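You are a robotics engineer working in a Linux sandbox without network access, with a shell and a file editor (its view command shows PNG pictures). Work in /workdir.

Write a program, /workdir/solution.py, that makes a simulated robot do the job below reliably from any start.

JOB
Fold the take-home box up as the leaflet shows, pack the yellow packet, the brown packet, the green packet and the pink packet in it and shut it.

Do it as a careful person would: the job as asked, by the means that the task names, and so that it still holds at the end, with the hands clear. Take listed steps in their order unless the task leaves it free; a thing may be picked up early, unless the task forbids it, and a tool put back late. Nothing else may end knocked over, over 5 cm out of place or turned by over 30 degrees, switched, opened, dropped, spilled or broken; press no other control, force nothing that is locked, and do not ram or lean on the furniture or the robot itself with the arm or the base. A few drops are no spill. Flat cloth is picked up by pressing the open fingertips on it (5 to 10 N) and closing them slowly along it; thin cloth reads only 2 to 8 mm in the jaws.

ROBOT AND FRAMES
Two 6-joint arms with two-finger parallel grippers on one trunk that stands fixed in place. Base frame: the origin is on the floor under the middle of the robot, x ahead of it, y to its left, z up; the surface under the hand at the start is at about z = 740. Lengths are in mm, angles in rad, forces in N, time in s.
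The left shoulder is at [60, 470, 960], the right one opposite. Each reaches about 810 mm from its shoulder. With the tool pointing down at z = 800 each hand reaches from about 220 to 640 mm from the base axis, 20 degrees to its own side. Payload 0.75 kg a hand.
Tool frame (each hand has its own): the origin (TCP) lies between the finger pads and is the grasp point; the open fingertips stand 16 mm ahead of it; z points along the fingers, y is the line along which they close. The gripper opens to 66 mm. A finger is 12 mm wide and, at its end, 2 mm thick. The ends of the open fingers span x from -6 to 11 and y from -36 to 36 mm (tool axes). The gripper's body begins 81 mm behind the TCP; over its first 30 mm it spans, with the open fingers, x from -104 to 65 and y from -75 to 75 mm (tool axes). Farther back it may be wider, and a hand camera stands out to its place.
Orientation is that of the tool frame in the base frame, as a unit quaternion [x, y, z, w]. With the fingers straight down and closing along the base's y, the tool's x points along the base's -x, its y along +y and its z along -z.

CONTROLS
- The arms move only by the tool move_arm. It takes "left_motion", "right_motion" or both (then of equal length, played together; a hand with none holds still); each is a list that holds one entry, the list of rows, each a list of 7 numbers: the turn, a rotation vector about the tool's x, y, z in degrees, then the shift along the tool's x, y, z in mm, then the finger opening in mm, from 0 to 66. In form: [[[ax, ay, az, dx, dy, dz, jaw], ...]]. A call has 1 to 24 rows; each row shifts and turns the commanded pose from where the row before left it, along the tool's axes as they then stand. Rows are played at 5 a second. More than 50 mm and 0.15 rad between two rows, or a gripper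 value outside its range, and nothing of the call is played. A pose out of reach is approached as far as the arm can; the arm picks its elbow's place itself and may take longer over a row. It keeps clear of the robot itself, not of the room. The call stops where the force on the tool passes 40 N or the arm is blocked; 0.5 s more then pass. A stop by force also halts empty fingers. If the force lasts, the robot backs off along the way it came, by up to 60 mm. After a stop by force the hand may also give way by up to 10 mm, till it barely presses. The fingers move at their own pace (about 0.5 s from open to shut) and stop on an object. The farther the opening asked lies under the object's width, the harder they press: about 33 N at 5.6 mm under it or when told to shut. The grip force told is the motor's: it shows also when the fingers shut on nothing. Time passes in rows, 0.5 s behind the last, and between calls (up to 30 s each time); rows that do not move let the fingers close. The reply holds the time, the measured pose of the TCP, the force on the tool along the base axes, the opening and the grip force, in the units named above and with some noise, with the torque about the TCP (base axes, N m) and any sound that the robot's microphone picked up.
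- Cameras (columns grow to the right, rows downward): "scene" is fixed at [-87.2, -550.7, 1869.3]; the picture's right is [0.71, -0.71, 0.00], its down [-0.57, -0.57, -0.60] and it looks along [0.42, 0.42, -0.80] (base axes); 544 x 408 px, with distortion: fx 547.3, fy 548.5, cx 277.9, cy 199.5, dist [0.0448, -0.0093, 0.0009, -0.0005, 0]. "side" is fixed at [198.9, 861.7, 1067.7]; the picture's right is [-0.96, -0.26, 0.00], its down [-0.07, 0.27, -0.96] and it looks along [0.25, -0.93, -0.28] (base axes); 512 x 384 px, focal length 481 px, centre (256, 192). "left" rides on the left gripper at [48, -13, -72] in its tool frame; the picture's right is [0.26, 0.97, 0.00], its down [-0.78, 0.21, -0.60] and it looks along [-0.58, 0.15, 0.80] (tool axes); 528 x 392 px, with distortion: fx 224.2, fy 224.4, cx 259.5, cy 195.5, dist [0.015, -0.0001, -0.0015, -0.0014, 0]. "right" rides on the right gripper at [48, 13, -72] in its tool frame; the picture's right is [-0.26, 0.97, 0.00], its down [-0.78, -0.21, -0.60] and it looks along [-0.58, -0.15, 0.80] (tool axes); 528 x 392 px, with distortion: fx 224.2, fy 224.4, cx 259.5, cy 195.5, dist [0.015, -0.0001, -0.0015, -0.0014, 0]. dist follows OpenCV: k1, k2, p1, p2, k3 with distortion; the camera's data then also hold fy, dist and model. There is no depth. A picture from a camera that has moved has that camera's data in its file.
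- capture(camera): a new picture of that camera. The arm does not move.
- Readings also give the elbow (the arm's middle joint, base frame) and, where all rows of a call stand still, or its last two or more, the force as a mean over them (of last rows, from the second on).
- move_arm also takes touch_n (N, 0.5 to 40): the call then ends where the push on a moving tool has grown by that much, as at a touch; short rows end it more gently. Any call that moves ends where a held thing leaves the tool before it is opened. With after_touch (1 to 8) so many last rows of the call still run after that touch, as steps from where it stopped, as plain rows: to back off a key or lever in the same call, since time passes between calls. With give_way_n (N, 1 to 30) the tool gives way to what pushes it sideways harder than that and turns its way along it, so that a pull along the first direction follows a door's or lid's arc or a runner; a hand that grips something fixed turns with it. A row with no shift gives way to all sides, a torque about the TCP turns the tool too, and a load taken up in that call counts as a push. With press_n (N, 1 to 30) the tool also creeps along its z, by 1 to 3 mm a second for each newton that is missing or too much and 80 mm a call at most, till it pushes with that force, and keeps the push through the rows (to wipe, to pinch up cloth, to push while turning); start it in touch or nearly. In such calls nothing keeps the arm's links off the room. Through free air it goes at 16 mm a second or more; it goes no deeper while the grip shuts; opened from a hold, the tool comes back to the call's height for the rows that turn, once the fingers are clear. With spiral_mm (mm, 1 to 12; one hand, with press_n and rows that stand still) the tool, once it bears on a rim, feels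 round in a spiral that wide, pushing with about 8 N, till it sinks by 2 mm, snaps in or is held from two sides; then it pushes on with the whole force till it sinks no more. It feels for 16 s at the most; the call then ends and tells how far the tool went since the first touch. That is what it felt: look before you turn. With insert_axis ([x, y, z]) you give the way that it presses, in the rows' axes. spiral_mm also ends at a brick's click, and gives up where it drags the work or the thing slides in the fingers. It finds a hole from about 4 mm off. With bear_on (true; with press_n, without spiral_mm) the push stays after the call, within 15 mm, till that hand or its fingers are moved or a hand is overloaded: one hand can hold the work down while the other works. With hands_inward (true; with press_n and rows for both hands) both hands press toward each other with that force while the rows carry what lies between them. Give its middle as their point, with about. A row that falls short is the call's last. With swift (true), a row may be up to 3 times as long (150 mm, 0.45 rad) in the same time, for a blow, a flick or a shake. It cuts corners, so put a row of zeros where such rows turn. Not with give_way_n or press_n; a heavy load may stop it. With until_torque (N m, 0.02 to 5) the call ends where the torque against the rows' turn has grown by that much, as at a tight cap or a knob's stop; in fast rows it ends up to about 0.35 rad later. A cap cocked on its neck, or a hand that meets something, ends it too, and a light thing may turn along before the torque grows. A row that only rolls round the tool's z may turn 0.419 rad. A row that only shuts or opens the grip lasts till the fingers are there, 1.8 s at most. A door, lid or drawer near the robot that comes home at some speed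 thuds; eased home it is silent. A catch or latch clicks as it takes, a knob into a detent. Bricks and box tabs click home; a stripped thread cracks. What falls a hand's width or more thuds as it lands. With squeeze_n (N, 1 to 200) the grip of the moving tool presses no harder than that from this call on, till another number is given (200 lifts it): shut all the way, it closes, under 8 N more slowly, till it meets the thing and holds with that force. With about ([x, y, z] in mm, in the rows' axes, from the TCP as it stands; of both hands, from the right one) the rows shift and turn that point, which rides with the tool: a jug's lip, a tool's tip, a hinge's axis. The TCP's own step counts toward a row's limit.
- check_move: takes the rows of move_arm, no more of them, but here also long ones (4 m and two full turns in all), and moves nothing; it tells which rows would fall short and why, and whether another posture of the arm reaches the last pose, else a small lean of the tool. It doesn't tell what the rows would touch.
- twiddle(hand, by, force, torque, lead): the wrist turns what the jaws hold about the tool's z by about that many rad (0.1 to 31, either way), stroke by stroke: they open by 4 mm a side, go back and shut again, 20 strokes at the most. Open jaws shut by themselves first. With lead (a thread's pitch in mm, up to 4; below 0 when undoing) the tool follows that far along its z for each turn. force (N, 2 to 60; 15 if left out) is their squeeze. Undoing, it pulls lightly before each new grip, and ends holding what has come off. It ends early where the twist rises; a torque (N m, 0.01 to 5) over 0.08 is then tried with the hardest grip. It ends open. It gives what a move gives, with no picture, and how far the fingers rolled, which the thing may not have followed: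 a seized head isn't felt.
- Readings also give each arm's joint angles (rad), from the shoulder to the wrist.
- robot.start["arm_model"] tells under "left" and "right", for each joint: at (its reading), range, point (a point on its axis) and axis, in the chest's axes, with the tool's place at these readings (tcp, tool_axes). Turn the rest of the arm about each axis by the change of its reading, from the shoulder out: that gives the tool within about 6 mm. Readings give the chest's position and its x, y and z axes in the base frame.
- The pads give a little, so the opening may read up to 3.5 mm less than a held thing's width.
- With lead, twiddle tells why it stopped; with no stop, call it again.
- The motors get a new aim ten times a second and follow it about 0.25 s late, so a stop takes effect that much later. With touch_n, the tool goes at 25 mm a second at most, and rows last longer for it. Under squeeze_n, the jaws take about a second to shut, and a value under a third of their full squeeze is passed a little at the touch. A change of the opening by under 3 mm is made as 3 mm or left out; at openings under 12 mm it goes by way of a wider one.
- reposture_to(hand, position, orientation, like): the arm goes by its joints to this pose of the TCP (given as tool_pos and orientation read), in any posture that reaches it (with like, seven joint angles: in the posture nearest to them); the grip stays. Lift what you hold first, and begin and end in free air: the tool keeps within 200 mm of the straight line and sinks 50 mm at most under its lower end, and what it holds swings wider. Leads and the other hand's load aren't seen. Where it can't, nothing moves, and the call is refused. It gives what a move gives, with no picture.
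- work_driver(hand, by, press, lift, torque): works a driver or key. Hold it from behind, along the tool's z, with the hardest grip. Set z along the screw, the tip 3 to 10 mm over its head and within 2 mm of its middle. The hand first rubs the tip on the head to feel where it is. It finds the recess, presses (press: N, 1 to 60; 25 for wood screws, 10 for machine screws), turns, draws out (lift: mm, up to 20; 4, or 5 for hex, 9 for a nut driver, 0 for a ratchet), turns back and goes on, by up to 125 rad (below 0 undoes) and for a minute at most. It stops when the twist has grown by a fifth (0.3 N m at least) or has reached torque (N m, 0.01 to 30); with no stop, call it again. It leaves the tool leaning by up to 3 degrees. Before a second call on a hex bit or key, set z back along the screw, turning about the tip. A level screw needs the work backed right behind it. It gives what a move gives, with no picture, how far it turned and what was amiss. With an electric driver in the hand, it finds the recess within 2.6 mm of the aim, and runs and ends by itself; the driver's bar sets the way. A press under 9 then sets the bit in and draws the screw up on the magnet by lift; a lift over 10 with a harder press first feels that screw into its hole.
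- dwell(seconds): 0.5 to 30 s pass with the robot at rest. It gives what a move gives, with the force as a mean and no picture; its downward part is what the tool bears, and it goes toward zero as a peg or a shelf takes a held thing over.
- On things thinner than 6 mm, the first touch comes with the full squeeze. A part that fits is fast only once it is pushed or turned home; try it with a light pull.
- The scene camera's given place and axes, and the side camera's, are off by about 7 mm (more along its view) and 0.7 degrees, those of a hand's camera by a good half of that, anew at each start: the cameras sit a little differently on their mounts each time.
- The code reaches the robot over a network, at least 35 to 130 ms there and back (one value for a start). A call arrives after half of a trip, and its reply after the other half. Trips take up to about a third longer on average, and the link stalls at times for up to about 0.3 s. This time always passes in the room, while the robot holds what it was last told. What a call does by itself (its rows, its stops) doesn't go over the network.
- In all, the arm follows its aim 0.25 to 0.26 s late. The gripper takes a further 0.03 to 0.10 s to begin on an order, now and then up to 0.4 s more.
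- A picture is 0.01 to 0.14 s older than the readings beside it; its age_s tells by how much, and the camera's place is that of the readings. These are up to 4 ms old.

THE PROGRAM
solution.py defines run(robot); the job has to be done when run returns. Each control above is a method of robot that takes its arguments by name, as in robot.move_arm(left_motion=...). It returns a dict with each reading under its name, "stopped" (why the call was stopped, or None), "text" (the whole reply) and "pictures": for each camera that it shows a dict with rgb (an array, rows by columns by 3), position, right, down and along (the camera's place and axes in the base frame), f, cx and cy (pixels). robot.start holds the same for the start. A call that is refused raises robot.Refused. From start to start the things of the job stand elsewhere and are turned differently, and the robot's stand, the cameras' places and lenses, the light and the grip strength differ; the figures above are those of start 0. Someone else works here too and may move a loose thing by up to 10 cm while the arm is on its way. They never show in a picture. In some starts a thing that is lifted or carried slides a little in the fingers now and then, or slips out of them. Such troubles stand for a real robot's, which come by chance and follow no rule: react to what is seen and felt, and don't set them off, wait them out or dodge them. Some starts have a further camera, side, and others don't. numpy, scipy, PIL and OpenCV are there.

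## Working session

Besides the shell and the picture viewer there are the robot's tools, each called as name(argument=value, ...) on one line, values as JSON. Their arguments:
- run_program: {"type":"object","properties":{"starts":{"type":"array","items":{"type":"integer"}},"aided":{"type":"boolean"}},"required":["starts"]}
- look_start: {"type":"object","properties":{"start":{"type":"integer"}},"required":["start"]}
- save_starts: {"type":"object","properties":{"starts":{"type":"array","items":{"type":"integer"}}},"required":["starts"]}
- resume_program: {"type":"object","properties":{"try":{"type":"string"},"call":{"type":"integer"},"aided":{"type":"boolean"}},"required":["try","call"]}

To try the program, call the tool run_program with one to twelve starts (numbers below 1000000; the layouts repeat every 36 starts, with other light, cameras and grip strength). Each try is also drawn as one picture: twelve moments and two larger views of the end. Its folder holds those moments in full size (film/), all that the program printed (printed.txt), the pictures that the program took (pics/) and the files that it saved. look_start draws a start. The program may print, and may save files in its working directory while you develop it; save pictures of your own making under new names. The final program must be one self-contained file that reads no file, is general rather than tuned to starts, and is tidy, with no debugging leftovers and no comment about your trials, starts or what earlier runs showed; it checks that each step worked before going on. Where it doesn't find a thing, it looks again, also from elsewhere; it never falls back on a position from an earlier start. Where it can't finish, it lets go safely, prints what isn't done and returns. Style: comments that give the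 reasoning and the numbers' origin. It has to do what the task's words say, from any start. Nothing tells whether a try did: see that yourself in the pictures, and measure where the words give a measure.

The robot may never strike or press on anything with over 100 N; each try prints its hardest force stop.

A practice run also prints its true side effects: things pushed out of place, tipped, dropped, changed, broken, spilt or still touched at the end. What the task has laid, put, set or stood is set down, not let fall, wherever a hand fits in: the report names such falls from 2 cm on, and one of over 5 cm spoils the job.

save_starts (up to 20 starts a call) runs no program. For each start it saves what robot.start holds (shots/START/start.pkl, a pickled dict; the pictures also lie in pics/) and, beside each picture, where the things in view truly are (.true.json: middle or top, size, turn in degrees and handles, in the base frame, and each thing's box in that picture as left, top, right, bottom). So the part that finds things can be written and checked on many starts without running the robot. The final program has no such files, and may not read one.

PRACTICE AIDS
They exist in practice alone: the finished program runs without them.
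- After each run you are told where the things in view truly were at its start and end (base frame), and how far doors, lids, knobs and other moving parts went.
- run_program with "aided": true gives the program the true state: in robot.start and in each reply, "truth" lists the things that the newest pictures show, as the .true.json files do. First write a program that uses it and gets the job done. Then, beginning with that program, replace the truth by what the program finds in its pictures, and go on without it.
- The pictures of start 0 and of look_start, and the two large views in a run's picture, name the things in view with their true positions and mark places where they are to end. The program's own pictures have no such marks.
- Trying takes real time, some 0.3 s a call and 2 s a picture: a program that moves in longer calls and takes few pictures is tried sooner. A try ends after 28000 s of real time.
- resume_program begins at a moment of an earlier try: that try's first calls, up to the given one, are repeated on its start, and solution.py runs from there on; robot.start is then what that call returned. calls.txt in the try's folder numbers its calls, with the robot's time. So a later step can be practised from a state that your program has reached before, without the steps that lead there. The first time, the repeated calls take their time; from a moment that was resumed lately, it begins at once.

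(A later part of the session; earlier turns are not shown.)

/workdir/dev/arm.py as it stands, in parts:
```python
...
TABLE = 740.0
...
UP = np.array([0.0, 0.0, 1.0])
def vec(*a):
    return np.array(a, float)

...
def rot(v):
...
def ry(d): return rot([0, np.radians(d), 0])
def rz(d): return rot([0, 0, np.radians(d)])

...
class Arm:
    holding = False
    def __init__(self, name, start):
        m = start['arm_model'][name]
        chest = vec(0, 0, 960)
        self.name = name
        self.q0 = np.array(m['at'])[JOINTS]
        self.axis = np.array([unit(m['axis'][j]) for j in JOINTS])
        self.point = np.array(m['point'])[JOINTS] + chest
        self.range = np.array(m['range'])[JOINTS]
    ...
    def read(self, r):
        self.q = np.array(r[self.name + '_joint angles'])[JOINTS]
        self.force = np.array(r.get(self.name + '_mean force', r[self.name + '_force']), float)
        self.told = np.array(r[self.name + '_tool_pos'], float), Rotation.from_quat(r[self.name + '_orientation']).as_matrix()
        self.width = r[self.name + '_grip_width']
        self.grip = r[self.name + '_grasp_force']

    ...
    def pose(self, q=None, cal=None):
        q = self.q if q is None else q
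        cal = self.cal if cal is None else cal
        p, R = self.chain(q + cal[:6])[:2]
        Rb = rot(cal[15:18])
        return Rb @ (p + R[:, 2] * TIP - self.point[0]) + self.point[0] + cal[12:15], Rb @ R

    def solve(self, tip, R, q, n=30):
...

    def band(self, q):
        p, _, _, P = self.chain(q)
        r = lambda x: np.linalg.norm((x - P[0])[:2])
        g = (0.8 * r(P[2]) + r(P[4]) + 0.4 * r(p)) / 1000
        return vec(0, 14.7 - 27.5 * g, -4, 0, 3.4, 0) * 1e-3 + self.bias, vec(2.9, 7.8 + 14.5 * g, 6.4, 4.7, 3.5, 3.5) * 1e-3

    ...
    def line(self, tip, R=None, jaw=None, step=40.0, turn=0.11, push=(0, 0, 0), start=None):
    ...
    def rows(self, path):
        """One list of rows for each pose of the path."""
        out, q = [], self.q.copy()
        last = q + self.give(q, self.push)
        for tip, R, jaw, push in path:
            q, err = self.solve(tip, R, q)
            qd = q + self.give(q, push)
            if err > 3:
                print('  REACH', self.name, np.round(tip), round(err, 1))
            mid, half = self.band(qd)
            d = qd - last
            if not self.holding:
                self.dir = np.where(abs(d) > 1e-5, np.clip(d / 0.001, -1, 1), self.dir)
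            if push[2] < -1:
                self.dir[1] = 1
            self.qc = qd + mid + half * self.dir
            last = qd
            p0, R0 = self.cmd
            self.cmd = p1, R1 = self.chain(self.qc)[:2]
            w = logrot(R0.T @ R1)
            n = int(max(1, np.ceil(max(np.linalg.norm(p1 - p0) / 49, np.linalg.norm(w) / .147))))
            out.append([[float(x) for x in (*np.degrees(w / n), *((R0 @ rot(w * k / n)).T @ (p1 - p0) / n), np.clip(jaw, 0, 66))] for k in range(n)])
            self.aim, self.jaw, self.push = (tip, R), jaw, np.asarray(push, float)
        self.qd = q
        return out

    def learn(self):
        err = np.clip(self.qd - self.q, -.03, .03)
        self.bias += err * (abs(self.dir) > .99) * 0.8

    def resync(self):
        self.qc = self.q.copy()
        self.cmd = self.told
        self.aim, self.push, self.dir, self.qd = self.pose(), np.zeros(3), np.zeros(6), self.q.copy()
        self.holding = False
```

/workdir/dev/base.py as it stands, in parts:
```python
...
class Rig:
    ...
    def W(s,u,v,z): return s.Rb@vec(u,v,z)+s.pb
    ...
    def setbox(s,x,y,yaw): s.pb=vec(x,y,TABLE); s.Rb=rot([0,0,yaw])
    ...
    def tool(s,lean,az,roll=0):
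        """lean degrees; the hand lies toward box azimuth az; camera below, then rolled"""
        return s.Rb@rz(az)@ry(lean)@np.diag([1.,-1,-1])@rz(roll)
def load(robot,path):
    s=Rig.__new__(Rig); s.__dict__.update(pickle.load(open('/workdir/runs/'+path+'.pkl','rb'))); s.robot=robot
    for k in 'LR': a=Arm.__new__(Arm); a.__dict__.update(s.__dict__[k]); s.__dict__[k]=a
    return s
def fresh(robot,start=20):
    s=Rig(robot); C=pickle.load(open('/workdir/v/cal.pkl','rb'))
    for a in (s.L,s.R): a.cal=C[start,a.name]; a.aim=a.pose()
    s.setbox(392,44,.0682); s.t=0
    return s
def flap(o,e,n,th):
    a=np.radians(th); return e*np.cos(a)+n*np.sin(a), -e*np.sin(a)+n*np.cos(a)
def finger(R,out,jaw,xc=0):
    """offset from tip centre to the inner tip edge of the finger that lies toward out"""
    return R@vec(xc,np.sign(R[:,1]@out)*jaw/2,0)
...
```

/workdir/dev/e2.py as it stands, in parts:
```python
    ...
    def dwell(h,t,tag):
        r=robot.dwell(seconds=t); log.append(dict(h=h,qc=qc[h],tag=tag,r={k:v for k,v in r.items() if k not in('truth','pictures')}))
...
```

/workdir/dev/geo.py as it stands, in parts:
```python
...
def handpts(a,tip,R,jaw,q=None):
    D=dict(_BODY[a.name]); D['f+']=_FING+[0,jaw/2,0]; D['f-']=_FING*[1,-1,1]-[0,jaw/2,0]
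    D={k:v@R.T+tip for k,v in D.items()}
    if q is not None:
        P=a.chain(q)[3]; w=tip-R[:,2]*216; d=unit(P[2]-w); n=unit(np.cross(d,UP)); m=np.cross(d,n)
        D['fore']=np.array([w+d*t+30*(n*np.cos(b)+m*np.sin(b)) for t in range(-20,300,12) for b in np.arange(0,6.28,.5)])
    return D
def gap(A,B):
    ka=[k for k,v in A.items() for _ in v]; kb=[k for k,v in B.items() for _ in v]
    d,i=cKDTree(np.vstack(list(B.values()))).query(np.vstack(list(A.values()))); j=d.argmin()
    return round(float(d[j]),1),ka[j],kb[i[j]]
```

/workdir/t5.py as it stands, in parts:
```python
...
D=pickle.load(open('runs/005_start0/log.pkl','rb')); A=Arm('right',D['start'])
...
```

resume_program(try="015_start20", call=28, aided=true)

```text
start 20: the program ran to its end; ended at 137 s after 48 calls; force stops 0; side effects: take home box is still touched; picture: runs/020_start20/film.png
truly, at the start (base frame, mm): take-home box middle [392.0, 44.0, 741.0], turned 4.0 degrees; packet middle [287.0, -279.0, 752.0], turned 111.0 degrees; take-home box inside top [392.0, 46.0, 743.0], turned 4.0 degrees; packet middle [634.0, -286.0, 752.0], turned 125.0 degrees; packet middle [405.0, -251.0, 752.0], turned 139.0 degrees; packet middle [524.0, -243.0, 752.0], turned -102.0 degrees; take-home box left side middle [279.0, 36.0, 741.0], turned to 0.0 degrees (shut 90.0, open 0.0); take-home box back wall middle [385.0, 152.0, 741.0], turned to -0.0 degrees (shut 90.0, open 0.0); take-home box left back ear middle [272.0, 144.0, 741.0], turned to 0.0 degrees (shut 90.0, open 0.0); take-home box inner wall middle [403.0, -113.0, 741.0], turned to 0.0 degrees (shut 90.0, open 0.0); take-home box front wall middle [400.0, -64.0, 741.0], turned to -0.0 degrees (shut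 90.0, open 0.0); take-home box left front ear middle [287.0, -74.0, 741.0], turned to -0.0 degrees (shut 90.0, open 0.0); take-home box right side middle [505.0, 52.0, 741.0], turned to 0.0 degrees (shut 90.0, open 0.0); take-home box wall top middle [401.0, -89.0, 741.0], turned to -0.0 degrees (shut 90.0, open 0.0); take-home box right back ear middle [498.0, 159.0, 741.0], turned to 0.0 degrees (shut 90.0, open 0.0); take-home box lid middle [378.0, 255.0, 741.0], turned to 0.0 degrees (shut 90.0, open 0.0)
truly, at the end (base frame, mm): take-home box middle [409.0, 41.0, 741.0], turned -5.0 degrees; packet middle [287.0, -279.0, 752.0], turned 111.0 degrees; take-home box inside top [409.0, 42.0, 743.0], turned -5.0 degrees; packet middle [634.0, -286.0, 752.0], turned 125.0 degrees; packet middle [405.0, -251.0, 752.0], turned 139.0 degrees; packet middle [524.0, -243.0, 752.0], turned -102.0 degrees; take-home box back wall middle [419.0, 148.0, 741.0], turned to 0.1 degrees (shut 90.0, open 0.0); take-home box right back ear middle [491.0, 122.0, 768.0], turned to 78.1 degrees (shut 90.0, open 0.0); take-home box right side middle [506.0, 32.0, 762.0], turned to 75.0 degrees (shut 90.0, open 0.0); take-home box left front ear middle [287.0, -59.0, 742.0], turned to 0.1 degrees (shut 90.0, open 0.0); take-home box left side middle [297.0, 51.0, 742.0], turned to 0.2 degrees (shut 90.0, open 0.0); take-home box left back ear middle [306.0, 158.0, 742.0], turned to 0.1 degrees (shut 90.0, open 0.0); take-home box front wall middle [400.0, -67.0, 742.0], turned to -0.0 degrees (shut 90.0, open 0.0); take-home box wall top middle [398.0, -92.0, 742.0], turned to 0.0 degrees (shut 90.0, open 0.0); take-home box lid middle [428.0, 251.0, 742.0], turned to -0.1 degrees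 (shut 90.0, open 0.0); take-home box inner wall middle [395.0, -116.0, 742.0], turned to 0.0 degrees (shut 90.0, open 0.0)
truly, parts that move: take-home box left side turns from 90 (shut) to 0 (open) degrees: 0 at the start, 0 to 10.7 on the way, 0.2 at the end; take-home box back wall turns from 90 (shut) to 0 (open) degrees: -0 at the start, -0 to 0.1 on the way, 0.1 at the end; take-home box left back ear turns from 90 (shut) to 0 (open) degrees: 0 at the start, 0 to 0.1 on the way, 0.1 at the end; take-home box inner wall turns from 90 (shut) to 0 (open) degrees: 0 at the start, 0 to 0 on the way, 0 at the end; take-home box front wall turns from 90 (shut) to 0 (open) degrees: -0 at the start, -0 to 0.4 on the way, -0 at the end; take-home box left front ear turns from 90 (shut) to 0 (open) degrees: -0 at the start, -0 to 0.1 on the way, 0.1 at the end; take-home box right side turns from 90 (shut) to 0 (open) degrees: 0 at the start, 0 to 81.3 on the way, 75 at the end; take-home box wall top turns from 90 (shut) to 0 (open) degrees: -0 at the start, -0 to -0 on the way, 0 at the end
be=-2
load       t58 L [-102.9   11.9    5.4] aim [-103.5   11.6    4.6] F[-19.2   8.4  14.7] w66 R [  5.4 -10.5   6.6] aim [ 4.9 -8.5  7. ] F[ 9.6  1.8 17.1] w0 box ([393.0, 42.0, 741.0], 4.0, 0) fs=81 ffe=-2 fbe=-2
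lifted     t60 L [-74.1  27.2  14.4] aim [-93.3  11.6  34.1] F[-0.1  0.2 -3. ] w66 R [  5.9 -11.7   6.3] aim [ 4.9 -8.5  7. ] F[ 8.5  1.5 18.1] w0 box ([399.0, 43.0, 741.0], 0.0, 0) fs=81 ffe=-2 fbe=-2
down       t66 L [-110.1   10.9    5.5] aim [-110.7   10.2    4.9] F[0.5 0.6 8.6] w66 box ([399.0, 42.0, 741.0], 0.0, 0) fs=81 ffe=-2 fbe=-2
load       t68 L [-101.8   12.9    5.5] aim [-102.7   10.7    5. ] F[-20.5   6.3   9.4] w66 R [  1.  -11.2   6.5] aim [-0.5 -8.2  7. ] F[ 8.4 -0.6 19.6] w0 box ([399.0, 42.0, 741.0], 0.0, 0) fs=81 ffe=-2 fbe=-2
lifted     t71 L [-92.3  24.2  12.4] aim [-92.6  11.5  34.5] F[-14.    1.8  -3.8] w66 R [  1.6 -11.2   6.8] aim [-0.5 -8.2  7. ] F[ 9.8  1.5 16.9] w0 box ([406.0, 43.0, 741.0], -5.0, 0) ns=11 fs=81 ffe=-2 fbe=-2
  bend 151.17510378498875 0.0 [-2.8  3.6  1.3]
over       t80 L [-48.   29.5  22.3] aim [-51.6  23.   26.1] F[-2.4  3.1  1.5] w26 box ([406.0, 43.0, 741.0], -5.0, 0) fs=81 ffe=-2 fbe=-2
rest       t82 L [-90.1  18.5  76.2] aim [-88.6  20.4  73.1] F[ 2.7 -2.2 -1.6] w26 box ([406.0, 43.0, 741.0], -5.0, 0) fs=81 ffe=-2 fbe=-2
SAVED a call 47
ear        t92 L [73.5 57.8 33.5] aim [69.7 56.5 31.8] F[-5.3  4.   0.8] w0 box ([406.0, 43.0, 741.0], -5.0, 0) fs=73 ffe=-2 fbe=140
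rest       t93 L [72.8 59.6 82.9] aim [69.7 56.5 81.8] F[-0.8 -0.8 -3.5] w0 box ([406.0, 43.0, 741.0], -5.0, 0) fs=73 ffe=-2 fbe=78
  GAP (1.2, 'dummy', 'dummy', 10)
ear        t103 L [-56.2  73.   34.9] aim [-69.7  56.5  31.8] F[-8.8 29.8  8.1] w0 box ([410.0, 39.0, 741.0], -5.0, 0) fs=73 ffe=-2 fbe=78
  GAP (8.4, 'dummy', 'dummy', 0)
rest       t104 L [-68.1  59.6  81.5] aim [-69.7  56.5  81.8] F[-0.7  0.  -1.8] w0 box ([410.0, 39.0, 741.0], -5.0, 0) fs=73 ffe=-2 fbe=78
ear        t124 R [ 70.3 -60.4  26.1] aim [ 69.7 -56.5  31.8] F[-4.5 -5.3  1.3] w0 box ([409.0, 40.0, 741.0], -5.0, 0) fs=75 ffe=136 fbe=78
rest       t125 R [ 69.7 -59.1  73. ] aim [ 69.7 -56.5  81.8] F[-0.9 -1.5 -2.5] w0 box ([409.0, 40.0, 741.0], -5.0, 0) fs=75 ffe=76 fbe=78
ear        t135 R [-72.6 -55.4  32. ] aim [-69.7 -56.5  31.8] F[-2.5 -5.2  0.9] w0 box ([409.0, 41.0, 741.0], -5.0, 0) fs=75 ffe=76 fbe=78
rest       t137 R [-70.6 -57.4  80.2] aim [-69.7 -56.5  81.8] F[ 0.5 -1.  -3.8] w0 box ([409.0, 41.0, 741.0], -5.0, 0) fs=75 fbe=78
SAVED b call 76
```

```bash
cd /workdir; sed -i 's/            if push\[2\] < -1:/            if self.heavy:/; s/^    holding = False/    holding = heavy = False/' dev/arm.py
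cat > t6.py <<'EOF'
exec(open('dev/arm.py').read());exec(open('dev/base.py').read());exec(open('dev/geo.py').read())
class Rb: start=pickle.load(open('shots/20/start.pkl','rb'))
s=fresh(Rb); L,R=s.L,s.R
def P(a,p,Rt,jaw):
    q,e=a.solve(p,Rt,a.q,200); return handpts(a,p,Rt,jaw,q),np.degrees(q),e
print(s.tool(30,90))
for bx in [(392,30,0),(450,30,0),(350,30,0)]:
  s.setbox(*bx)
  for hl,haz,ln,lf,dv in [(35,-85,15,30,12)]:
    H,qh,e=P(R,s.W(0,0,3),s.tool(hl,haz,180),0); print(bx,hl,haz,'qh',qh,round(e,1),'low',min(v[:,2].min() for k,v in H.items() if k[0]!='f')-740)
    for sg in(-1,1):
        e=s.Rb@vec(sg,0,0); RL=s.Rb@ry(7*sg)@s.Rb.T@s.tool(ln if sg<0 else lf,90,180)
        for th,jaw,pv in[(0,66,dv),(42,66,dv),(60,50,35),(90,26,35),(142,26,35)]:
            o=s.W(91.5*sg,pv,1.5)
            d,m=flap(o,e,UP,th); A,q,er=P(L,o+d*43.5-finger(RL,e,jaw),RL,jaw); print('   ',sg,th,gap(A,H),q,round(er,1))
EOF
python3 t6.py
```

```text
[[-0.1  1.   0. ]
 [ 0.9  0.1 -0.5]
 [-0.5  0.  -0.9]]
(392, 30, 0) 35 -85 qh [47.5 50.3 77.3 46.8 35.4 98.7] 0.0 low 37.550535712725264
    -1 0 (18.9, 'cam', 'rail') [ 61.3  34.7 102.7   2.1  26.1 147.2] 0.0
    -1 42 (28.7, 'cam', 'rail') [ 60.   31.6 101.    2.4  30.9 145.9] 0.0
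    -1 60 (44.3, 'f-', 'cam') [ 58.1  28.1 105.7   3.6  29.8 143. ] 0.0
    -1 90 (47.0, 'f-', 'cam') [ 56.9  28.3 104.2   4.   31.2 141.6] 0.0
    -1 142 (17.3, 'f-', 'cam') [ 53.2  33.2  99.2   5.9  31.6 136.3] 0.0
    1 0 (28.7, 'f+', 'cam') [ 35.2  59.5  56.6  33.3  56.2 109.3] 0.0
    1 42 (14.2, 'f+', 'cam') [ 35.9  54.2  61.2  33.   56.4 110.3] 0.0
    1 60 (36.8, 'f+', 'cam') [ 34.1  50.2  67.6  34.   55.4 107. ] 0.0
    1 90 (38.8, 'f+', 'cam') [ 34.6  48.2  70.8  34.5  54.2 106.8] 0.0
    1 142 (31.0, 'f+', 'cam') [ 36.9  45.1  80.8  37.8  47.5 103.3] 0.0
(450, 30, 0) 35 -85 qh [ 43.   57.8  61.4  41.   44.1 103.2] 0.0 low 37.550535712725264
    -1 0 (18.9, 'cam', 'rail') [ 55.   38.9  94.1   5.1  30.9 138.7] 0.0
    -1 42 (28.7, 'cam', 'rail') [ 53.8  36.3  92.    4.9  35.6 138. ] 0.0
    -1 60 (44.3, 'f-', 'cam') [ 51.8  32.9  96.6   6.1  34.5 135.1] 0.0
    -1 90 (47.0, 'f-', 'cam') [ 50.8  33.3  94.8   6.3  36.1 134.1] 0.0
    -1 142 (17.3, 'f-', 'cam') [ 47.6  38.7  88.4   7.5  37.4 130.2] 0.0
    1 0 (28.7, 'f+', 'cam') [ 32.1  67.7  24.9  29.3  71.4 116.2] 86.9
    1 42 (14.2, 'f+', 'cam') [ 32.7  67.7  30.3  29.3  71.3 116.7] 21.3
    1 60 (36.8, 'f+', 'cam') [ 30.9  62.8  42.4  30.5  67.6 112.1] 0.0
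    1 90 (38.8, 'f+', 'cam') [ 31.4  59.6  47.9  31.   65.3 111.2] 0.0
    1 142 (31.0, 'f+', 'cam') [ 33.2  53.9  62.8  33.6  56.7 107.1] 0.0
(350, 30, 0) 35 -85 qh [51.2 46.1 86.3 51.7 30.1 95.7] 0.0 low 37.550535712725264
    -1 0 (18.9, 'cam', 'rail') [ 66.5  32.3 107.6  -1.2  23.5 155.2] 0.0
    -1 42 (28.7, 'cam', 'rail') [ 65.1  28.9 106.2  -0.3  28.2 153.1] 0.0
    -1 60 (44.3, 'f-', 'cam') [ 63.3  25.3 111.    0.8  27.1 150.3] 0.0
    -1 90 (47.0, 'f-', 'cam') [ 62.   25.4 109.8   1.5  28.4 148.5] 0.0
    -1 142 (17.3, 'f-', 'cam') [ 57.8  29.9 105.6   4.   28.1 142.3] 0.0
    1 0 (28.7, 'f+', 'cam') [ 37.9  52.5  71.1  36.6  48.8 106. ] 0.0
    1 42 (14.2, 'f+', 'cam') [ 38.6  47.5  74.7  35.8  49.5 107.8] 0.0
    1 60 (36.8, 'f+', 'cam') [ 36.7  43.9  80.2  36.9  49.  104.6] 0.0
    1 90 (38.8, 'f+', 'cam') [ 37.4  42.1  82.8  37.3  48.  104.5] 0.0
    1 142 (31.0, 'f+', 'cam') [ 39.9  40.   91.2  41.3  42.  101. ] 0.0
```

```bash
cd /workdir; cat > dev/b2.py <<'EOF'

import pickle
np.set_printoptions(suppress=True, linewidth=200, precision=1)
SHORT={'left side':'ns','right side':'fs','left front ear':'nfe','right front ear':'ffe','left back ear':'nbe','right back ear':'fbe','front wall':'fw','wall top':'wt','inner wall':'iw','back wall':'bw','lid':'lid','left lid wing':'nw','right lid wing':'fwg','lid flap':'fl'}
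U,V=vec(1,0,0),vec(0,1,0); Z0=np.zeros(3)
def tool(lean,az,roll=180): return rz(az)@ry(lean)@np.diag([1.,-1,-1])@rz(roll)
def arc(e,n,th):
    a=np.radians(th); return e*np.cos(a)+n*np.sin(a), -e*np.sin(a)+n*np.cos(a)
def finger(R,out,jaw,xc=0): return R@vec(xc,np.sign(R[:,1]@out)*jaw/2,0)
def low(R): return 6*np.sign(-R[2,0])*(abs(R[2,0])>.03)
class Rig:
    strict=True
    def __init__(s, robot):
        s.robot=robot; s.L=Arm('left',robot.start); s.R=Arm('right',robot.start); s.n=0; s.ang={}; s.tr=None; s.piv={}; s.fresh=[]; s.pk=[]
    def save(s,name): pickle.dump({k:(v.__dict__ if k in 'LR' else v) for k,v in s.__dict__.items() if k!='robot'},open(name+'.pkl','wb')); print('SAVED',name,'call',s.n)
    def take(s,r):
        s.n+=1
        if 'left_joint angles' in r: s.L.read(r); s.R.read(r); s.t=r['clock']
        s.fresh=[]; s.pk=[]
        for x in r.get('truth') or []:
            n=x['name'].replace('take-home box','').strip()
            if n in SHORT: s.ang[SHORT[n]]=x['now']; s.fresh.append(SHORT[n]); s.piv[SHORT[n]]=x
            if n=='': s.tr=x
            if n=='packet': s.pk.append(x)
        m=[l[:150] for l in r.get('text','').split('\n') if any(w in l for w in('sound','click','thud','heard','reach','stopped in')) and not l.startswith('clock')]
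        if m: print('  !!',m[:2])
        return r
    def play(s,paths,still=1,learn=False,**kw):
        g=(99,)
        for i in range(max(len(p) for p in paths.values())):
            H=[handpts(a,*(paths[a][min(i,len(paths[a])-1)][:3] if a in paths else (*a.pose(),a.width))) for a in(s.L,s.R)]
            if np.linalg.norm(H[0]['rail'][0]-H[1]['rail'][0])<330: g=min(g,gap(*H)+(i,))
        if g[0]<10: print('  GAP',g)
        G={a:a.rows(p) for a,p in paths.items()}; n=max(len(g) for g in G.values()); rows={a:[] for a in G}
        for i in range(n):
            k=max(len(g[i]) for g in G.values() if i<len(g))
            for a,g in G.items():
                x=g[i] if i<len(g) else []
                rows[a]+=x+[[0]*6+[(x or rows[a])[-1][6]]]*(k-len(x))
        for a in G: rows[a]+=[[0]*6+[rows[a][-1][6]]]*still
        for i in range(0,len(rows[a]),24):
            r=s.take(s.robot.move_arm(**{a.name+'_motion':[v[i:i+24]] for a,v in rows.items()},**kw))
            if r['stopped']:
                for a in G: a.resync()
                if s.strict: s.tell('STOP',s.L,s.R); raise SystemExit('stopped')
                return r
        if learn:
            for a in G: a.learn()
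        return r
    def path(s,a,pts,step=40):
        out=[]; last=(*a.aim,a.jaw,a.push)
        for p in pts:
            p=tuple(p)+(None,)*(4-len(p))
            out+=a.line(s.W(p[0]),None if p[1] is None else s.Rb@p[1],p[2],step,push=Z0 if p[3] is None else s.Rb@p[3],start=last); last=out[-1]
        return out
    def go(s,a,*pts,step=40,**kw): return s.play({a:s.path(a,pts,step)},**kw)
    def wait(s,t): return s.take(s.robot.dwell(seconds=t))
    def snap(s,*c):
        for x in c: r=s.take(s.robot.capture(camera=x))
        return r
    def W(s,p): return s.Rb@p+s.pb
    def B(s,p): return s.Rb.T@(p-s.pb)
    def at(s,a): p,R=a.pose(); return s.B(p),s.Rb.T@R
    def setbox(s,x,y,yaw): s.pb=vec(x,y,TABLE); s.Rb=rot([0,0,yaw])
    def rebox(s):
        P=s.piv; ys=[np.arctan2(*np.subtract(P[b]['pivot'],P[a]['pivot'])[1::-1]) for a,b in [('ns','fs')] if a in s.fresh and b in s.fresh]
        s.setbox(*s.tr['centre'][:2],ys[0] if ys else np.radians(s.tr['yaw']))
    def tell(s,tag,*arms):
        print('%-7s t%.0f'%(tag,s.t),*[f"{a.name[0].upper()}{s.B(a.pose()[0]).round()} d{(s.B(a.pose()[0])-s.B(a.aim[0])).round(1)} F{(s.Rb.T@a.force).round()} w{a.width:.0f}".replace('. ',' ').replace('.]',']') for a in arms],s.tr and 'box %d %d %d %d/%d'%(*s.tr['centre'],s.tr['yaw'],s.tr['tilt']),' '.join(f'{k}={s.ang[k]:.0f}' for k in SHORT.values() if k in s.fresh and abs(s.ang[k])>=1))
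    def hold(s,a,u,v,R,f=20,jaw=0):
        p=vec(u,v,3)-R[:,0]*low(R)
        s.go(a,(p+UP*80,R,jaw),learn=True); s.go(a,(p+UP*12,),step=20,learn=True); s.go(a,(p,),(p,R,jaw,-UP*f),step=6); a.holding=True
    def unhold(s,a,h=80):
        a.holding=False; p=s.B(a.aim[0]); s.go(a,(p,),(p+UP*h,),step=25)
    def prise(s,a,h,o,e,L,R,N=14,T=5.5,top=42):
        off=finger(R,e,66,low(R)); p=o+e*L-UP*1.5-off
        s.go(a,(p+e*8+UP*70,R,66),learn=True); s.go(a,(p+e*8+UP*10,),step=20,learn=True)
        s.go(a,(p+e*8,R,66,-UP*2),step=5)
        dz=np.clip(s.at(a)[0][2]-p[2]-.5,-2,4); p=p+UP*dz; off=off-UP*dz; hp=h.push.copy(); a.heavy=True
        s.go(a,(p,R,66,-e*5-UP*3),step=3,still=0)
        s.play({a:s.path(a,[(p,R,66,-e*N*k-UP*3) for k in(.6,1)]),h:[(*h.aim,h.jaw,hp+s.Rb@e*N*.55*k) for k in(.6,1)]}); s.tell('load',a,h); a.heavy=False
        P=[]
        for th,t in [(0,-.3),(3,.3),(10,.7),(18,.9),(26,1),(34,1),(42,1.1)]:
            d,m=arc(e,UP,th*top/42); P.append((o+d*L-m*1.5-off,R,66,-d*N+m*T*t))
        s.go(a,*P,still=0); s.tell('lifted',a,h); err=s.at(a)[0]-P[-1][0]
        s.play({a:s.path(a,[(P[-1][0]+e*12,),(p+e*8+UP*30,)]),h:[(*h.aim,h.jaw,hp)]})
        return err@-e<10 and err[2]>-12
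    def bend(s,a,o,e,L,R,ths,T=6,lap=8):
        P=[]; b=np.arcsin((-np.sign(R[:,1]@e)*R[:,1])[2])+.07
        for th in ths:
            d,m=arc(e,UP,th); c=o+d*L-m*1.5; jaw=np.interp(th,[40,90],[66,26]); late=th>=90-np.degrees(b)
            p=c-d*lap if late else c-(UP*np.cos(b)+e*np.sin(b))*lap
            P.append((p-finger(R,e,jaw),R,jaw,m*T*L/(L-lap*late)-d*max(0,(60-th)/10)))
        s.go(a,*P,still=2); return P[-1]
    def reached(s,a,o,e):
        p,R=s.at(a); x=p+finger(R,e,a.width)-o
        return np.degrees(np.arctan2(x@UP,x@e)+1.5/np.hypot(x@UP,x@e))
    def side(s,sg,top=142):
        L,R=s.L,s.R; e=U*sg; RL=ry(7*sg)@tool(15 if sg<0 else 30,90)
        for k in range(4):
            s.rebox(); v=s.at(R)[0][1]+17; ok=s.prise(L,R,vec(91.5*sg,v,1.5),e,43.5,RL); s.rebox()
            if ok: break
        else: raise SystemExit('no lift')
        o=vec(91.5*sg,v+22,1.5); off=finger(RL,e,66)
        s.go(L,(o+e*52+UP*25-off,),(o+e*50+UP*5-off,),step=12)
        p,_,jaw,f=s.bend(L,o,e,43.5,RL,[25,35,45,55,65,75,90,105,120,top])
        for k in range(3):
            a=s.reached(L,o,e)
            if a>top-2: break
            f=f+arc(e,UP,top)[1]*min(6,(top-a)*.8); s.go(L,(p,RL,jaw,f),still=2)
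        s.wait(2); s.tell('over %.0f'%s.reached(L,o,e),L)
        off=finger(RL,e,26); s.go(L,*[(o+arc(e,UP,t)[0]*42-off,) for t in np.linspace(top,85,4)],(o+e*10+UP*70-off,)); s.tell('rest',L)
    def ear(s,a,su,sv,R,top=150,side=82):
        d,m=arc(U*su,UP,side); o=vec(91.5*su,83.2*sv,1.5); P=[]
        for th in np.r_[-25,np.arange(0,top-8,15),top]:
            dd,mm=arc(V*sv,m,th); P.append((o+d*27+dd*36-mm*(9 if th>=0 else 6),R,0,mm*1.2*(th>10)))
        s.go(a,(P[0][0]+UP*55,R,0),learn=True); s.go(a,(P[0][0],),step=15,learn=True)
        s.go(a,*P); s.wait(2); s.tell('ear',a); p=P[-1][0]
        s.go(a,(p-mm*5+UP*5,),(p-mm*8+UP*30,),(p+UP*55,))
def load(robot,path):
    s=Rig.__new__(Rig); s.__dict__.update(pickle.load(open('/workdir/runs/'+path+'.pkl','rb'))); s.robot=robot
    for k in 'LR': a=Arm.__new__(Arm); a.__dict__.update(s.__dict__[k]); s.__dict__[k]=a
    return s
def fresh(robot,start=20):
    s=Rig(robot); C=pickle.load(open('/workdir/v/cal.pkl','rb'))
    for a in (s.L,s.R): a.cal=C[start,a.name]; a.aim=a.pose()
    s.setbox(392,44,.0682); s.t=0
    return s
EOF
cat > dev/e6.py <<'EOF'
def run(robot):
    s=fresh(robot); L,R=s.L,s.R
    s.snap('scene')
    s.go(L,(vec(0,150,200),tool(15,120,90)),(vec(0,100,120),tool(15,100)))
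    s.go(R,(vec(0,-200,200),tool(15,-120,90)),(vec(0,-60,120),tool(30,-90)))
    s.hold(R,0,-5,tool(35,-85),f=20)
    s.side(1); s.side(-1); s.snap('scene'); s.rebox(); s.save('a')
    s.ear(L,1,1,tool(15,120)); s.ear(L,-1,1,tool(10,100))
    s.go(L,(vec(0,70,100),tool(30,100))); s.unhold(R,90); s.rebox()
    s.go(R,(vec(0,-120,100),tool(15,-110))); s.hold(L,0,30,tool(25,95),f=15); s.snap('scene'); s.rebox()
    s.ear(R,1,-1,tool(25,-120)); s.ear(R,-1,-1,tool(10,-110))
    s.snap('scene'); s.tell('end'); s.rebox(); s.save('b')
EOF
cat > b.sh <<'EOF'
cat dev/arm.py dev/geo.py dev/b2.py dev/$1.py > solution.py
EOF
sh b.sh e6
```

```text
(no output)
```

run_program(starts=[20], aided=true)

```text
start 20: the program crashed; ended at 59 s after 35 calls; force stops 0; side effects: take home box is still touched; picture: runs/021_start20/film.png
truly, at the start (base frame, mm): take-home box middle [392.0, 44.0, 741.0], turned 4.0 degrees; packet middle [287.0, -279.0, 752.0], turned 111.0 degrees; take-home box inside top [392.0, 46.0, 743.0], turned 4.0 degrees; packet middle [634.0, -286.0, 752.0], turned 125.0 degrees; packet middle [405.0, -251.0, 752.0], turned 139.0 degrees; packet middle [524.0, -243.0, 752.0], turned -102.0 degrees; take-home box left side middle [279.0, 36.0, 741.0], turned to 0.0 degrees (shut 90.0, open 0.0); take-home box back wall middle [385.0, 152.0, 741.0], turned to -0.0 degrees (shut 90.0, open 0.0); take-home box left back ear middle [272.0, 144.0, 741.0], turned to 0.0 degrees (shut 90.0, open 0.0); take-home box inner wall middle [403.0, -113.0, 741.0], turned to 0.0 degrees (shut 90.0, open 0.0); take-home box front wall middle [400.0, -64.0, 741.0], turned to -0.0 degrees (shut 90.0, open 0.0); take-home box left front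 ear middle [287.0, -74.0, 741.0], turned to -0.0 degrees (shut 90.0, open 0.0); take-home box right side middle [505.0, 52.0, 741.0], turned to 0.0 degrees (shut 90.0, open 0.0); take-home box wall top middle [401.0, -89.0, 741.0], turned to -0.0 degrees (shut 90.0, open 0.0); take-home box right back ear middle [498.0, 159.0, 741.0], turned to 0.0 degrees (shut 90.0, open 0.0); take-home box lid middle [378.0, 255.0, 741.0], turned to 0.0 degrees (shut 90.0, open 0.0)
truly, at the end (base frame, mm): take-home box middle [394.0, 42.0, 741.0], turned 4.0 degrees; packet middle [287.0, -279.0, 752.0], turned 111.0 degrees; take-home box inside top [393.0, 43.0, 743.0], turned 4.0 degrees; packet middle [634.0, -286.0, 752.0], turned 125.0 degrees; packet middle [405.0, -251.0, 752.0], turned 139.0 degrees; packet middle [524.0, -243.0, 752.0], turned -102.0 degrees; take-home box right side middle [506.0, 50.0, 741.0], turned to 0.0 degrees (shut 90.0, open 0.0); take-home box front wall middle [401.0, -66.0, 742.0], turned to 0.2 degrees (shut 90.0, open 0.0); take-home box right back ear middle [499.0, 157.0, 742.0], turned to 0.7 degrees (shut 90.0, open 0.0); take-home box left side middle [281.0, 34.0, 742.0], turned to 0.0 degrees (shut 90.0, open 0.0); take-home box wall top middle [403.0, -91.0, 742.0], turned to -0.0 degrees (shut 90.0, open 0.0); take-home box back wall middle [386.0, 150.0, 742.0], turned to 0.1 degrees (shut 90.0, open 0.0); take-home box right front ear middle [514.0, -61.0, 742.0], turned to 0.1 degrees (shut 90.0, open 0.0); take-home box inner wall middle [404.0, -115.0, 742.0], turned to -0.0 degrees (shut 90.0, open 0.0); take-home box left front ear middle [288.0, -76.0, 742.0], turned to 0.0 degrees (shut 90.0, open 0.0); take-home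 box left back ear middle [274.0, 141.0, 742.0], turned to 0.1 degrees (shut 90.0, open 0.0)
truly, parts that move: take-home box left side turns from 90 (shut) to 0 (open) degrees: 0 at the start, 0 to 0 on the way, 0 at the end; take-home box back wall turns from 90 (shut) to 0 (open) degrees: -0 at the start, -0 to 0.1 on the way, 0.1 at the end; take-home box left back ear turns from 90 (shut) to 0 (open) degrees: 0 at the start, 0 to 0.1 on the way, 0.1 at the end; take-home box inner wall turns from 90 (shut) to 0 (open) degrees: 0 at the start, 0 to 0 on the way, -0 at the end; take-home box front wall turns from 90 (shut) to 0 (open) degrees: -0 at the start, -0 to 0.2 on the way, 0.2 at the end; take-home box left front ear turns from 90 (shut) to 0 (open) degrees: -0 at the start, -0 to -0 on the way, 0 at the end; take-home box right side turns from 90 (shut) to 0 (open) degrees: 0 at the start, -0.1 to 0 on the way, 0 at the end; take-home box wall top turns from 90 (shut) to 0 (open) degrees: -0 at the start, -0 to -0 on the way, -0 at the end
.8 -12    7.3] F[13 -1 15] w66 R[-2 -4  1] d[-0.2 -4.7 -5.5] F[-9  3 20] w0 box 393 42 741 4/0 
  REACH left [495.  58. 751.] 242.3
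  REACH left [495.  58. 753.] 242.0
  REACH left [494.  58. 759.] 241.5
  REACH left [493.  58. 765.] 240.8
  REACH left [491.  58. 770.] 240.2
  REACH left [488.  58. 776.] 239.5
  REACH left [485.  58. 780.] 238.9
lifted  t37 L[68 -3 25] d[-24.2 -10.7 -15.9] F[ 7 -1 -3] w66 R[-1 -4  1] d[-0.1 -4.9 -5.7] F[-8 -0 20] w0 box 393 42 741 4/0 
  REACH left [497.  58. 780.] 238.8
  REACH left [503.  59. 781.] 238.4
  REACH left [503.  59. 817.] 233.2
  REACH left [503.  59. 797.] 236.2
  REACH left [503.  59. 777.] 238.9
  REACH left [503.  59. 757.] 241.3
  REACH left [503.  59. 752.] 241.8
  REACH left [503.  59. 747.] 242.3
  REACH left [500.  59. 748.] 242.3
  REACH left [497.  58. 750.] 242.3
  REACH left [495.  58. 751.] 242.2
  REACH left [495.  58. 751.] 242.2
  REACH left [495.  58. 751.] 242.2
load    t45 L[96 -5 18] d[ -6.3 -13.8   6.7] F[ 8  3 16] w66 R[-1 -3  2] d[ 0.2 -4.6 -4.5] F[-12  -0  17] w0 box 393 42 741 4/0 
  REACH left [495.  58. 751.] 242.2
  REACH left [495.  58. 753.] 242.0
  REACH left [494.  58. 759.] 241.4
  REACH left [493.  58. 765.] 240.8
  REACH left [491.  58. 770.] 240.1
  REACH left [488.  58. 776.] 239.5
  REACH left [485.  58. 780.] 238.9
lifted  t48 L[69 -2 27] d[-23.4 -10.8 -13.6] F[ 8 -1 -4] w65 R[-1 -3  1] d[ 0.1 -5.1 -5.5] F[-9 -1 19] w0 box 393 42 741 4/0 
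  REACH left [497.  58. 780.] 238.7
  REACH left [503.  59. 781.] 238.4
  REACH left [503.  58. 817.] 233.7
  REACH left [503.  58. 797.] 236.7
  REACH left [503.  58. 777.] 239.4
  REACH left [503.  58. 757.] 241.8
  REACH left [503.  58. 752.] 242.3
  REACH left [503.  58. 747.] 242.8
  REACH left [500.  58. 748.] 242.9
  REACH left [497.  58. 750.] 242.8
  REACH left [495.  58. 751.] 242.8
  REACH left [495.  58. 751.] 242.8
  REACH left [495.  58. 751.] 242.8
load    t56 L[98 -4 18] d[ -4.4 -13.1   7.1] F[12  0 14] w66 R[-1 -3  1] d[ 0.2 -4.9 -5 ] F[-6  3 20] w0 box 393 42 741 4/0 
  REACH left [495.  58. 751.] 242.8
  REACH left [495.  58. 753.] 242.5
  REACH left [494.  57. 759.] 242.0
  REACH left [493.  57. 765.] 241.3
  REACH left [491.  57. 770.] 240.7
  REACH left [488.  57. 776.] 240.1
  REACH left [485.  57. 780.] 239.5
lifted  t58 L[68 -3 27] d[-24.2 -11.8 -13.4] F[ 7 -2 -3] w66 R[-1 -3  1] d[ 0.7 -5.1 -5.1] F[-7  0 20] w0 box 393 42 741 4/0 
  REACH left [497.  58. 780.] 239.2
  REACH left [503.  58. 781.] 238.9
no lift
```

```bash
cd /workdir; python3 - <<'EOF'
s=open('dev/arm.py').read()
s=s.replace("""    def band(self, q):""","""    def posture(self, tip, R):
        best = None
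        turn = np.arctan2(*(tip - self.point[0])[1::-1])
        for roll in (self.q[5], -1.8, 0, 1.8):
            q, err = self.solve(tip, R, vec(self.q0[0] + self.axis[0, 2] * (turn - np.arctan2(*(self.p0 - self.point[0])[1::-1])), .7, 1.3, 0, .9, roll), 40)
            cost = err + abs(q[3]) + 3 * (q[4] < 0) + .1 * abs(q[5] - self.q[5])
            if best is None or cost < best[0]:
                best = cost, q, err
            if err < 1 and q[4] > 0 and abs(q[3]) < 1.6:
                break
        return best[1:]

    def swing(self, tip, R, jaw=None, step=45.0):
        p0, R0 = self.aim
        jaw = self.jaw if jaw is None else jaw
        qa, qb = self.solve(p0, R0, self.q)[0], self.posture(tip, R)[0]
        n = int(max(1, np.ceil(max(np.linalg.norm(tip - p0) / step, np.linalg.norm(qb - qa) / .14))))
        return [(p0 + (tip - p0) * k / n, self.pose(qa + (qb - qa) * k / n)[1] if k < n else R, self.jaw + (jaw - self.jaw) * k / n, np.zeros(3)) for k in range(1, n + 1)]

    def band(self, q):""")
s=s.replace("""            if err > 3:
                print('  REACH', self.name, np.round(tip), round(err, 1))
""","""            worst = max(worst, err)
""").replace("        out, q = [], self.q.copy()\n","        out, q, worst = [], self.q.copy(), 0\n").replace("        self.qd = q\n","        self.qd = q\n        if worst > 3:\n            print('  REACH', self.name, np.round(tip), round(worst, 1))\n")
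open('dev/arm.py','w').write(s)
s=open('dev/b2.py').read()
s=s.replace("    def wait(s,t)","    def fly(s,a,p,R,jaw=None): return s.play({a:a.swing(s.W(p),s.Rb@R,jaw)},learn=True)\n    def wait(s,t)")
s=s.replace("s.go(a,(p+UP*80,R,jaw),learn=True)","s.fly(a,p+UP*80,R,jaw)").replace("s.go(a,(p+e*8+UP*70,R,66),learn=True)","s.fly(a,p+e*8+UP*70,R,66)").replace("s.go(a,(P[0][0]+UP*55,R,0),learn=True)","s.fly(a,P[0][0]+UP*55,R,0)")
open('dev/b2.py','w').write(s)
EOF
cat > dev/e7.py <<'EOF'
def run(robot):
    s=fresh(robot); L,R=s.L,s.R; D=[]
    for a,sg in((R,-1),(L,1)):
        if a is R: s.fly(L,vec(0,250,250),tool(10,120,0))
        for lean,az,roll in [(0,125,0),(30,100,0),(15,100,0),(30,170,0),(0,125,90),(30,100,90),(30,100,180),(15,100,180),(0,100,180),(30,170,180)]:
            Rt=tool(lean,az*sg,-roll*sg); p=vec(0,0,3)
            s.fly(a,p+UP*70,Rt,0); s.go(a,(p+UP*14,),step=20,learn=True); s.snap(a.name); D.append((a.name,s.n,a.q.copy(),0))
            s.go(a,(p,),step=4); o=[]
            for f in(3,10,20):
                s.go(a,(p,Rt,0,-UP*f),still=3); o.append('%.1f/%.0f'%(s.at(a)[0][2]-3,a.force[2]))
                if f==20: s.snap(a.name); D.append((a.name,s.n,a.q.copy(),a.force.copy()))
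            print(a.name,lean,az,roll,'xz %.2f yz %.2f'%tuple(Rt[2,:2]),*o,np.degrees(a.q).round())
            s.go(a,(p+UP*5,),(p+UP*70,))
        s.fly(a,vec(0,250*sg,250),tool(10,120*sg,0))
    pickle.dump(D,open('D.pkl','wb'))
EOF
sh b.sh e7; cat dev/mkcal.py; cat t5.py | head -60
```

```text
import sys,pickle; sys.path.insert(0,'dev'); sys.path.insert(0,'.')
exec(open('dev/arm.py').read()); Rot=Rotation
exec(open('dev/vis0.py').read())
from scipy.optimize import least_squares
np.set_printoptions(suppress=True,linewidth=200,precision=3)
OUT=pickle.load(open('v/fits.pkl','rb')); CAL={}
SIG=np.array([.02]*3+[.05]*3+[3]*3+[.007]*3+[2]*3+[.003]*3)
for s in [20,3,18]:
  D=pickle.load(open(f'runs/004_start{s}/log.pkl','rb'))
  for h in ['left','right']:
    A=Arm(h,D['start']); rows=[];i=-1
    for e in D['log']:
        if 'pic' in e: i+=1
        if e['h']!=h or 'pic' not in e: continue
        F=OUT[s,i]
        if F['good']<.75*F['ok'].sum() or F['good']<120: continue
        q=np.array(e['r'][h+'_joint angles'])[JOINTS]; cam=Cam(e['pic']); p,R=A.pose(q,np.zeros(18))
        W=np.linalg.cholesky(np.linalg.inv(np.linalg.inv(F['H'])+np.diag([.3]*3+[.001]*3)**2)).T
        rows.append((q,R.T@(cam.p-p),R.T@cam.R,F,W))
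    def res(x):
        c=x*SIG; o=[x]
        for q,mp,mR,F,W in rows:
            p,R=A.pose(q,c); o.append(W@np.r_[p+R@(mp+c[6:9])-F['p'],logrot(R@rot(c[9:12])@mR@F['R'].T)])
        return np.concatenate(o)
    r=least_squares(res,np.zeros(18)); CAL[s,h]=r.x*SIG; print(s,h,len(rows),r.cost,r.x*SIG, np.array([w[1] for w in rows]).std(0))
    C=np.linalg.inv(r.jac.T@r.jac); q=rows[5][0]
    J=np.array([(A.pose(q,(r.x+d*1e-3)*SIG)[0]-A.pose(q,r.x*SIG)[0])/1e-3 for d in np.eye(18)]).T; print('   tip sd',np.sqrt(np.diag(J@C@J.T)), A.range.T if s==20 else '')
pickle.dump(CAL,open('v/cal.pkl','wb'))
import pickle
exec(open('dev/arm.py').read())
np.set_printoptions(suppress=True,linewidth=200,precision=2)
D=pickle.load(open('runs/005_start0/log.pkl','rb')); A=Arm('right',D['start'])
print(D['log'][3]['r']['text'])
for e in D['log'][:36]:
    r=e['r']; A.read(r); p,R,ax,P=A.chain(A.q); J=np.vstack([np.cross(ax,p-P).T/1000,ax.T])
    print('%-6s'%e['tag'],(e['qc']-A.q)*1e3,-J.T@np.r_[A.force,r['right_ft_torque']])
```

run_program(starts=[20], aided=true)

```text
start 20: the program ran to its end; ended at 275 s after 189 calls; force stops 0; side effects: none; picture: runs/022_start20/film.png
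truly, at the start (base frame, mm): take-home box middle [392.0, 44.0, 741.0], turned 4.0 degrees; packet middle [287.0, -279.0, 752.0], turned 111.0 degrees; take-home box inside top [392.0, 46.0, 743.0], turned 4.0 degrees; packet middle [634.0, -286.0, 752.0], turned 125.0 degrees; packet middle [405.0, -251.0, 752.0], turned 139.0 degrees; packet middle [524.0, -243.0, 752.0], turned -102.0 degrees; take-home box left side middle [279.0, 36.0, 741.0], turned to 0.0 degrees (shut 90.0, open 0.0); take-home box back wall middle [385.0, 152.0, 741.0], turned to -0.0 degrees (shut 90.0, open 0.0); take-home box left back ear middle [272.0, 144.0, 741.0], turned to 0.0 degrees (shut 90.0, open 0.0); take-home box inner wall middle [403.0, -113.0, 741.0], turned to 0.0 degrees (shut 90.0, open 0.0); take-home box front wall middle [400.0, -64.0, 741.0], turned to -0.0 degrees (shut 90.0, open 0.0); take-home box left front ear middle [287.0, -74.0, 741.0], turned to -0.0 degrees (shut 90.0, open 0.0); take-home box right side middle [505.0, 52.0, 741.0], turned to 0.0 degrees (shut 90.0, open 0.0); take-home box wall top middle [401.0, -89.0, 741.0], turned to -0.0 degrees (shut 90.0, open 0.0); take-home box right back ear middle [498.0, 159.0, 741.0], turned to 0.0 degrees (shut 90.0, open 0.0); take-home box lid middle [378.0, 255.0, 741.0], turned to 0.0 degrees (shut 90.0, open 0.0)
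truly, at the end (base frame, mm): take-home box middle [388.0, 37.0, 741.0], turned 4.0 degrees; packet middle [287.0, -279.0, 752.0], turned 111.0 degrees; take-home box inside top [388.0, 38.0, 743.0], turned 4.0 degrees; packet middle [634.0, -286.0, 752.0], turned 125.0 degrees; packet middle [405.0, -251.0, 752.0], turned 139.0 degrees; packet middle [524.0, -243.0, 752.0], turned -102.0 degrees; take-home box lid flap middle [367.0, 346.0, 741.0], turned to 0.0 degrees (shut 90.0, open 0.0); take-home box lid middle [374.0, 247.0, 741.0], turned to -0.0 degrees (shut 90.0, open 0.0); take-home box right lid wing middle [477.0, 257.0, 742.0], turned to 0.0 degrees (shut 90.0, open 0.0); take-home box inner wall middle [399.0, -121.0, 742.0], turned to -0.0 degrees (shut 90.0, open 0.0); take-home box left lid wing middle [271.0, 243.0, 742.0], turned to 0.0 degrees (shut 90.0, open 0.0); take-home box wall top middle [397.0, -96.0, 742.0], turned to -0.0 degrees (shut 90.0, open 0.0); take-home box back wall middle [381.0, 145.0, 741.0], turned to 0.0 degrees (shut 90.0, open 0.0); take-home box front wall middle [395.0, -72.0, 742.0], turned to 0.1 degrees (shut 90.0, open 0.0); take-home box right back ear middle [494.0, 151.0, 742.0], turned to 0.1 degrees (shut 90.0, open 0.0); take-home box left front ear middle [283.0, -81.0, 742.0], turned to 0.0 degrees (shut 90.0, open 0.0)
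truly, parts that move: take-home box left side turns from 90 (shut) to 0 (open) degrees: 0 at the start, 0 to 0.1 on the way, 0.1 at the end; take-home box back wall turns from 90 (shut) to 0 (open) degrees: -0 at the start, -0 to 0.1 on the way, 0 at the end; take-home box left back ear turns from 90 (shut) to 0 (open) degrees: 0 at the start, 0 to 0.1 on the way, 0.1 at the end; take-home box inner wall turns from 90 (shut) to 0 (open) degrees: 0 at the start, 0 to 0 on the way, -0 at the end; take-home box front wall turns from 90 (shut) to 0 (open) degrees: -0 at the start, -0 to 0.1 on the way, 0.1 at the end; take-home box left front ear turns from 90 (shut) to 0 (open) degrees: -0 at the start, -0 to -0 on the way, 0 at the end; take-home box right side turns from 90 (shut) to 0 (open) degrees: 0 at the start, 0 to 0.1 on the way, 0.1 at the end; take-home box wall top turns from 90 (shut) to 0 (open) degrees: -0 at the start, -0 to -0 on the way, -0 at the end
  REACH right [392.  44. 813.] 81.2
  REACH right [392.  44. 757.] 73.0
  REACH right [392.  44. 743.] 78.0
  REACH right [392.  44. 743.] 78.0
  REACH right [392.  44. 743.] 78.0
  REACH right [392.  44. 743.] 78.0
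right 0 125 0 xz 0.00 yz 0.00 74.1/-1 53.4/-2 56.1/-0 [57. 69. 20.  1. 86. -2.]
  REACH right [392.  44. 813.] 76.0
right 30 100 0 xz -0.50 yz 0.00 2.1/9 1.4/12 1.3/19 [ 52.  50.  74.  31.  32. -54.]
right 15 100 0 xz -0.26 yz 0.00 -0.1/8 0.1/14 -0.0/19 [ 54.  57.  56.  10.  53. -34.]
right 30 170 0 xz -0.50 yz 0.00 2.9/6 2.9/13 2.5/20 [ 65.  54.  67. -32.  43.  72.]
  REACH right [392.  44. 813.] 27.6
  REACH right [392.  44. 757.] 72.9
  REACH right [392.  44. 743.] 77.9
  REACH right [392.  44. 743.] 77.9
  REACH right [392.  44. 743.] 77.9
  REACH right [392.  44. 743.] 77.9
right 0 125 90 xz 0.00 yz 0.00 89.0/-0 60.0/2 70.6/1 [57. 71. 14.  1. 89. 88.]
  REACH right [392.  44. 813.] 76.0
right 30 100 90 xz -0.00 yz 0.50 -1.7/4 -2.3/9 -2.3/17 [52. 51. 75. 31. 32. 35.]
right 30 100 180 xz 0.50 yz 0.00 -1.3/8 -1.1/12 -1.4/18 [ 52.  50.  75.  30.  32. 126.]
right 15 100 180 xz 0.26 yz 0.00 -1.5/2 -1.5/9 -1.5/15 [ 54.  57.  57.  10.  53. 146.]
  REACH right [392.  44. 813.] 81.3
  REACH right [392.  44. 757.] 72.8
  REACH right [392.  44. 743.] 77.8
  REACH right [392.  44. 743.] 77.8
  REACH right [392.  44. 743.] 77.8
  REACH right [392.  44. 743.] 77.8
right 0 100 180 xz 0.00 yz 0.00 71.6/1 74.7/-0 67.8/0 [ 57.  70.  16.   1.  88. 153.]
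  REACH right [392.  44. 813.] 75.9
right 30 170 180 xz 0.50 yz 0.00 -0.7/7 -0.7/10 -1.1/17 [  65.   54.   67.  -32.   43. -108.]
left 0 125 0 xz 0.00 yz 0.00 0.9/12 0.9/11 0.9/22 [52. 52. 65. -1. 62.  1.]
left 30 100 0 xz -0.50 yz 0.00 4.8/10 4.6/15 4.4/23 [ 47.  40.  97.  41.  21. -66.]
left 15 100 0 xz -0.26 yz 0.00 3.0/11 3.0/15 2.3/23 [ 50.  44.  84.  10.  39. -34.]
left 30 170 0 xz -0.50 yz 0.00 4.8/9 4.8/14 4.1/21 [ 62.  43.  89. -44.  36.  88.]
left 0 125 90 xz 0.00 yz 0.00 0.4/15 0.9/16 -0.2/20 [52. 52. 65. -1. 63. 91.]
left 30 100 90 xz -0.00 yz -0.50 0.7/6 0.5/12 0.7/18 [47. 40. 97. 42. 21. 23.]
left 30 100 180 xz 0.50 yz -0.00 1.3/8 1.5/12 1.2/17 [ 46.  40.  97.  42.  21. 113.]
left 15 100 180 xz 0.26 yz -0.00 0.7/7 0.5/11 0.4/19 [ 50.  44.  84.   9.  39. 146.]
left 0 100 180 xz 0.00 yz 0.00 0.1/11 0.1/16 0.6/24 [ 52.  52.  65.  -1.  62. 156.]
left 30 170 180 xz 0.50 yz -0.00 1.8/9 1.5/13 1.4/19 [ 62.  44.  89. -44.  36. -92.]
```

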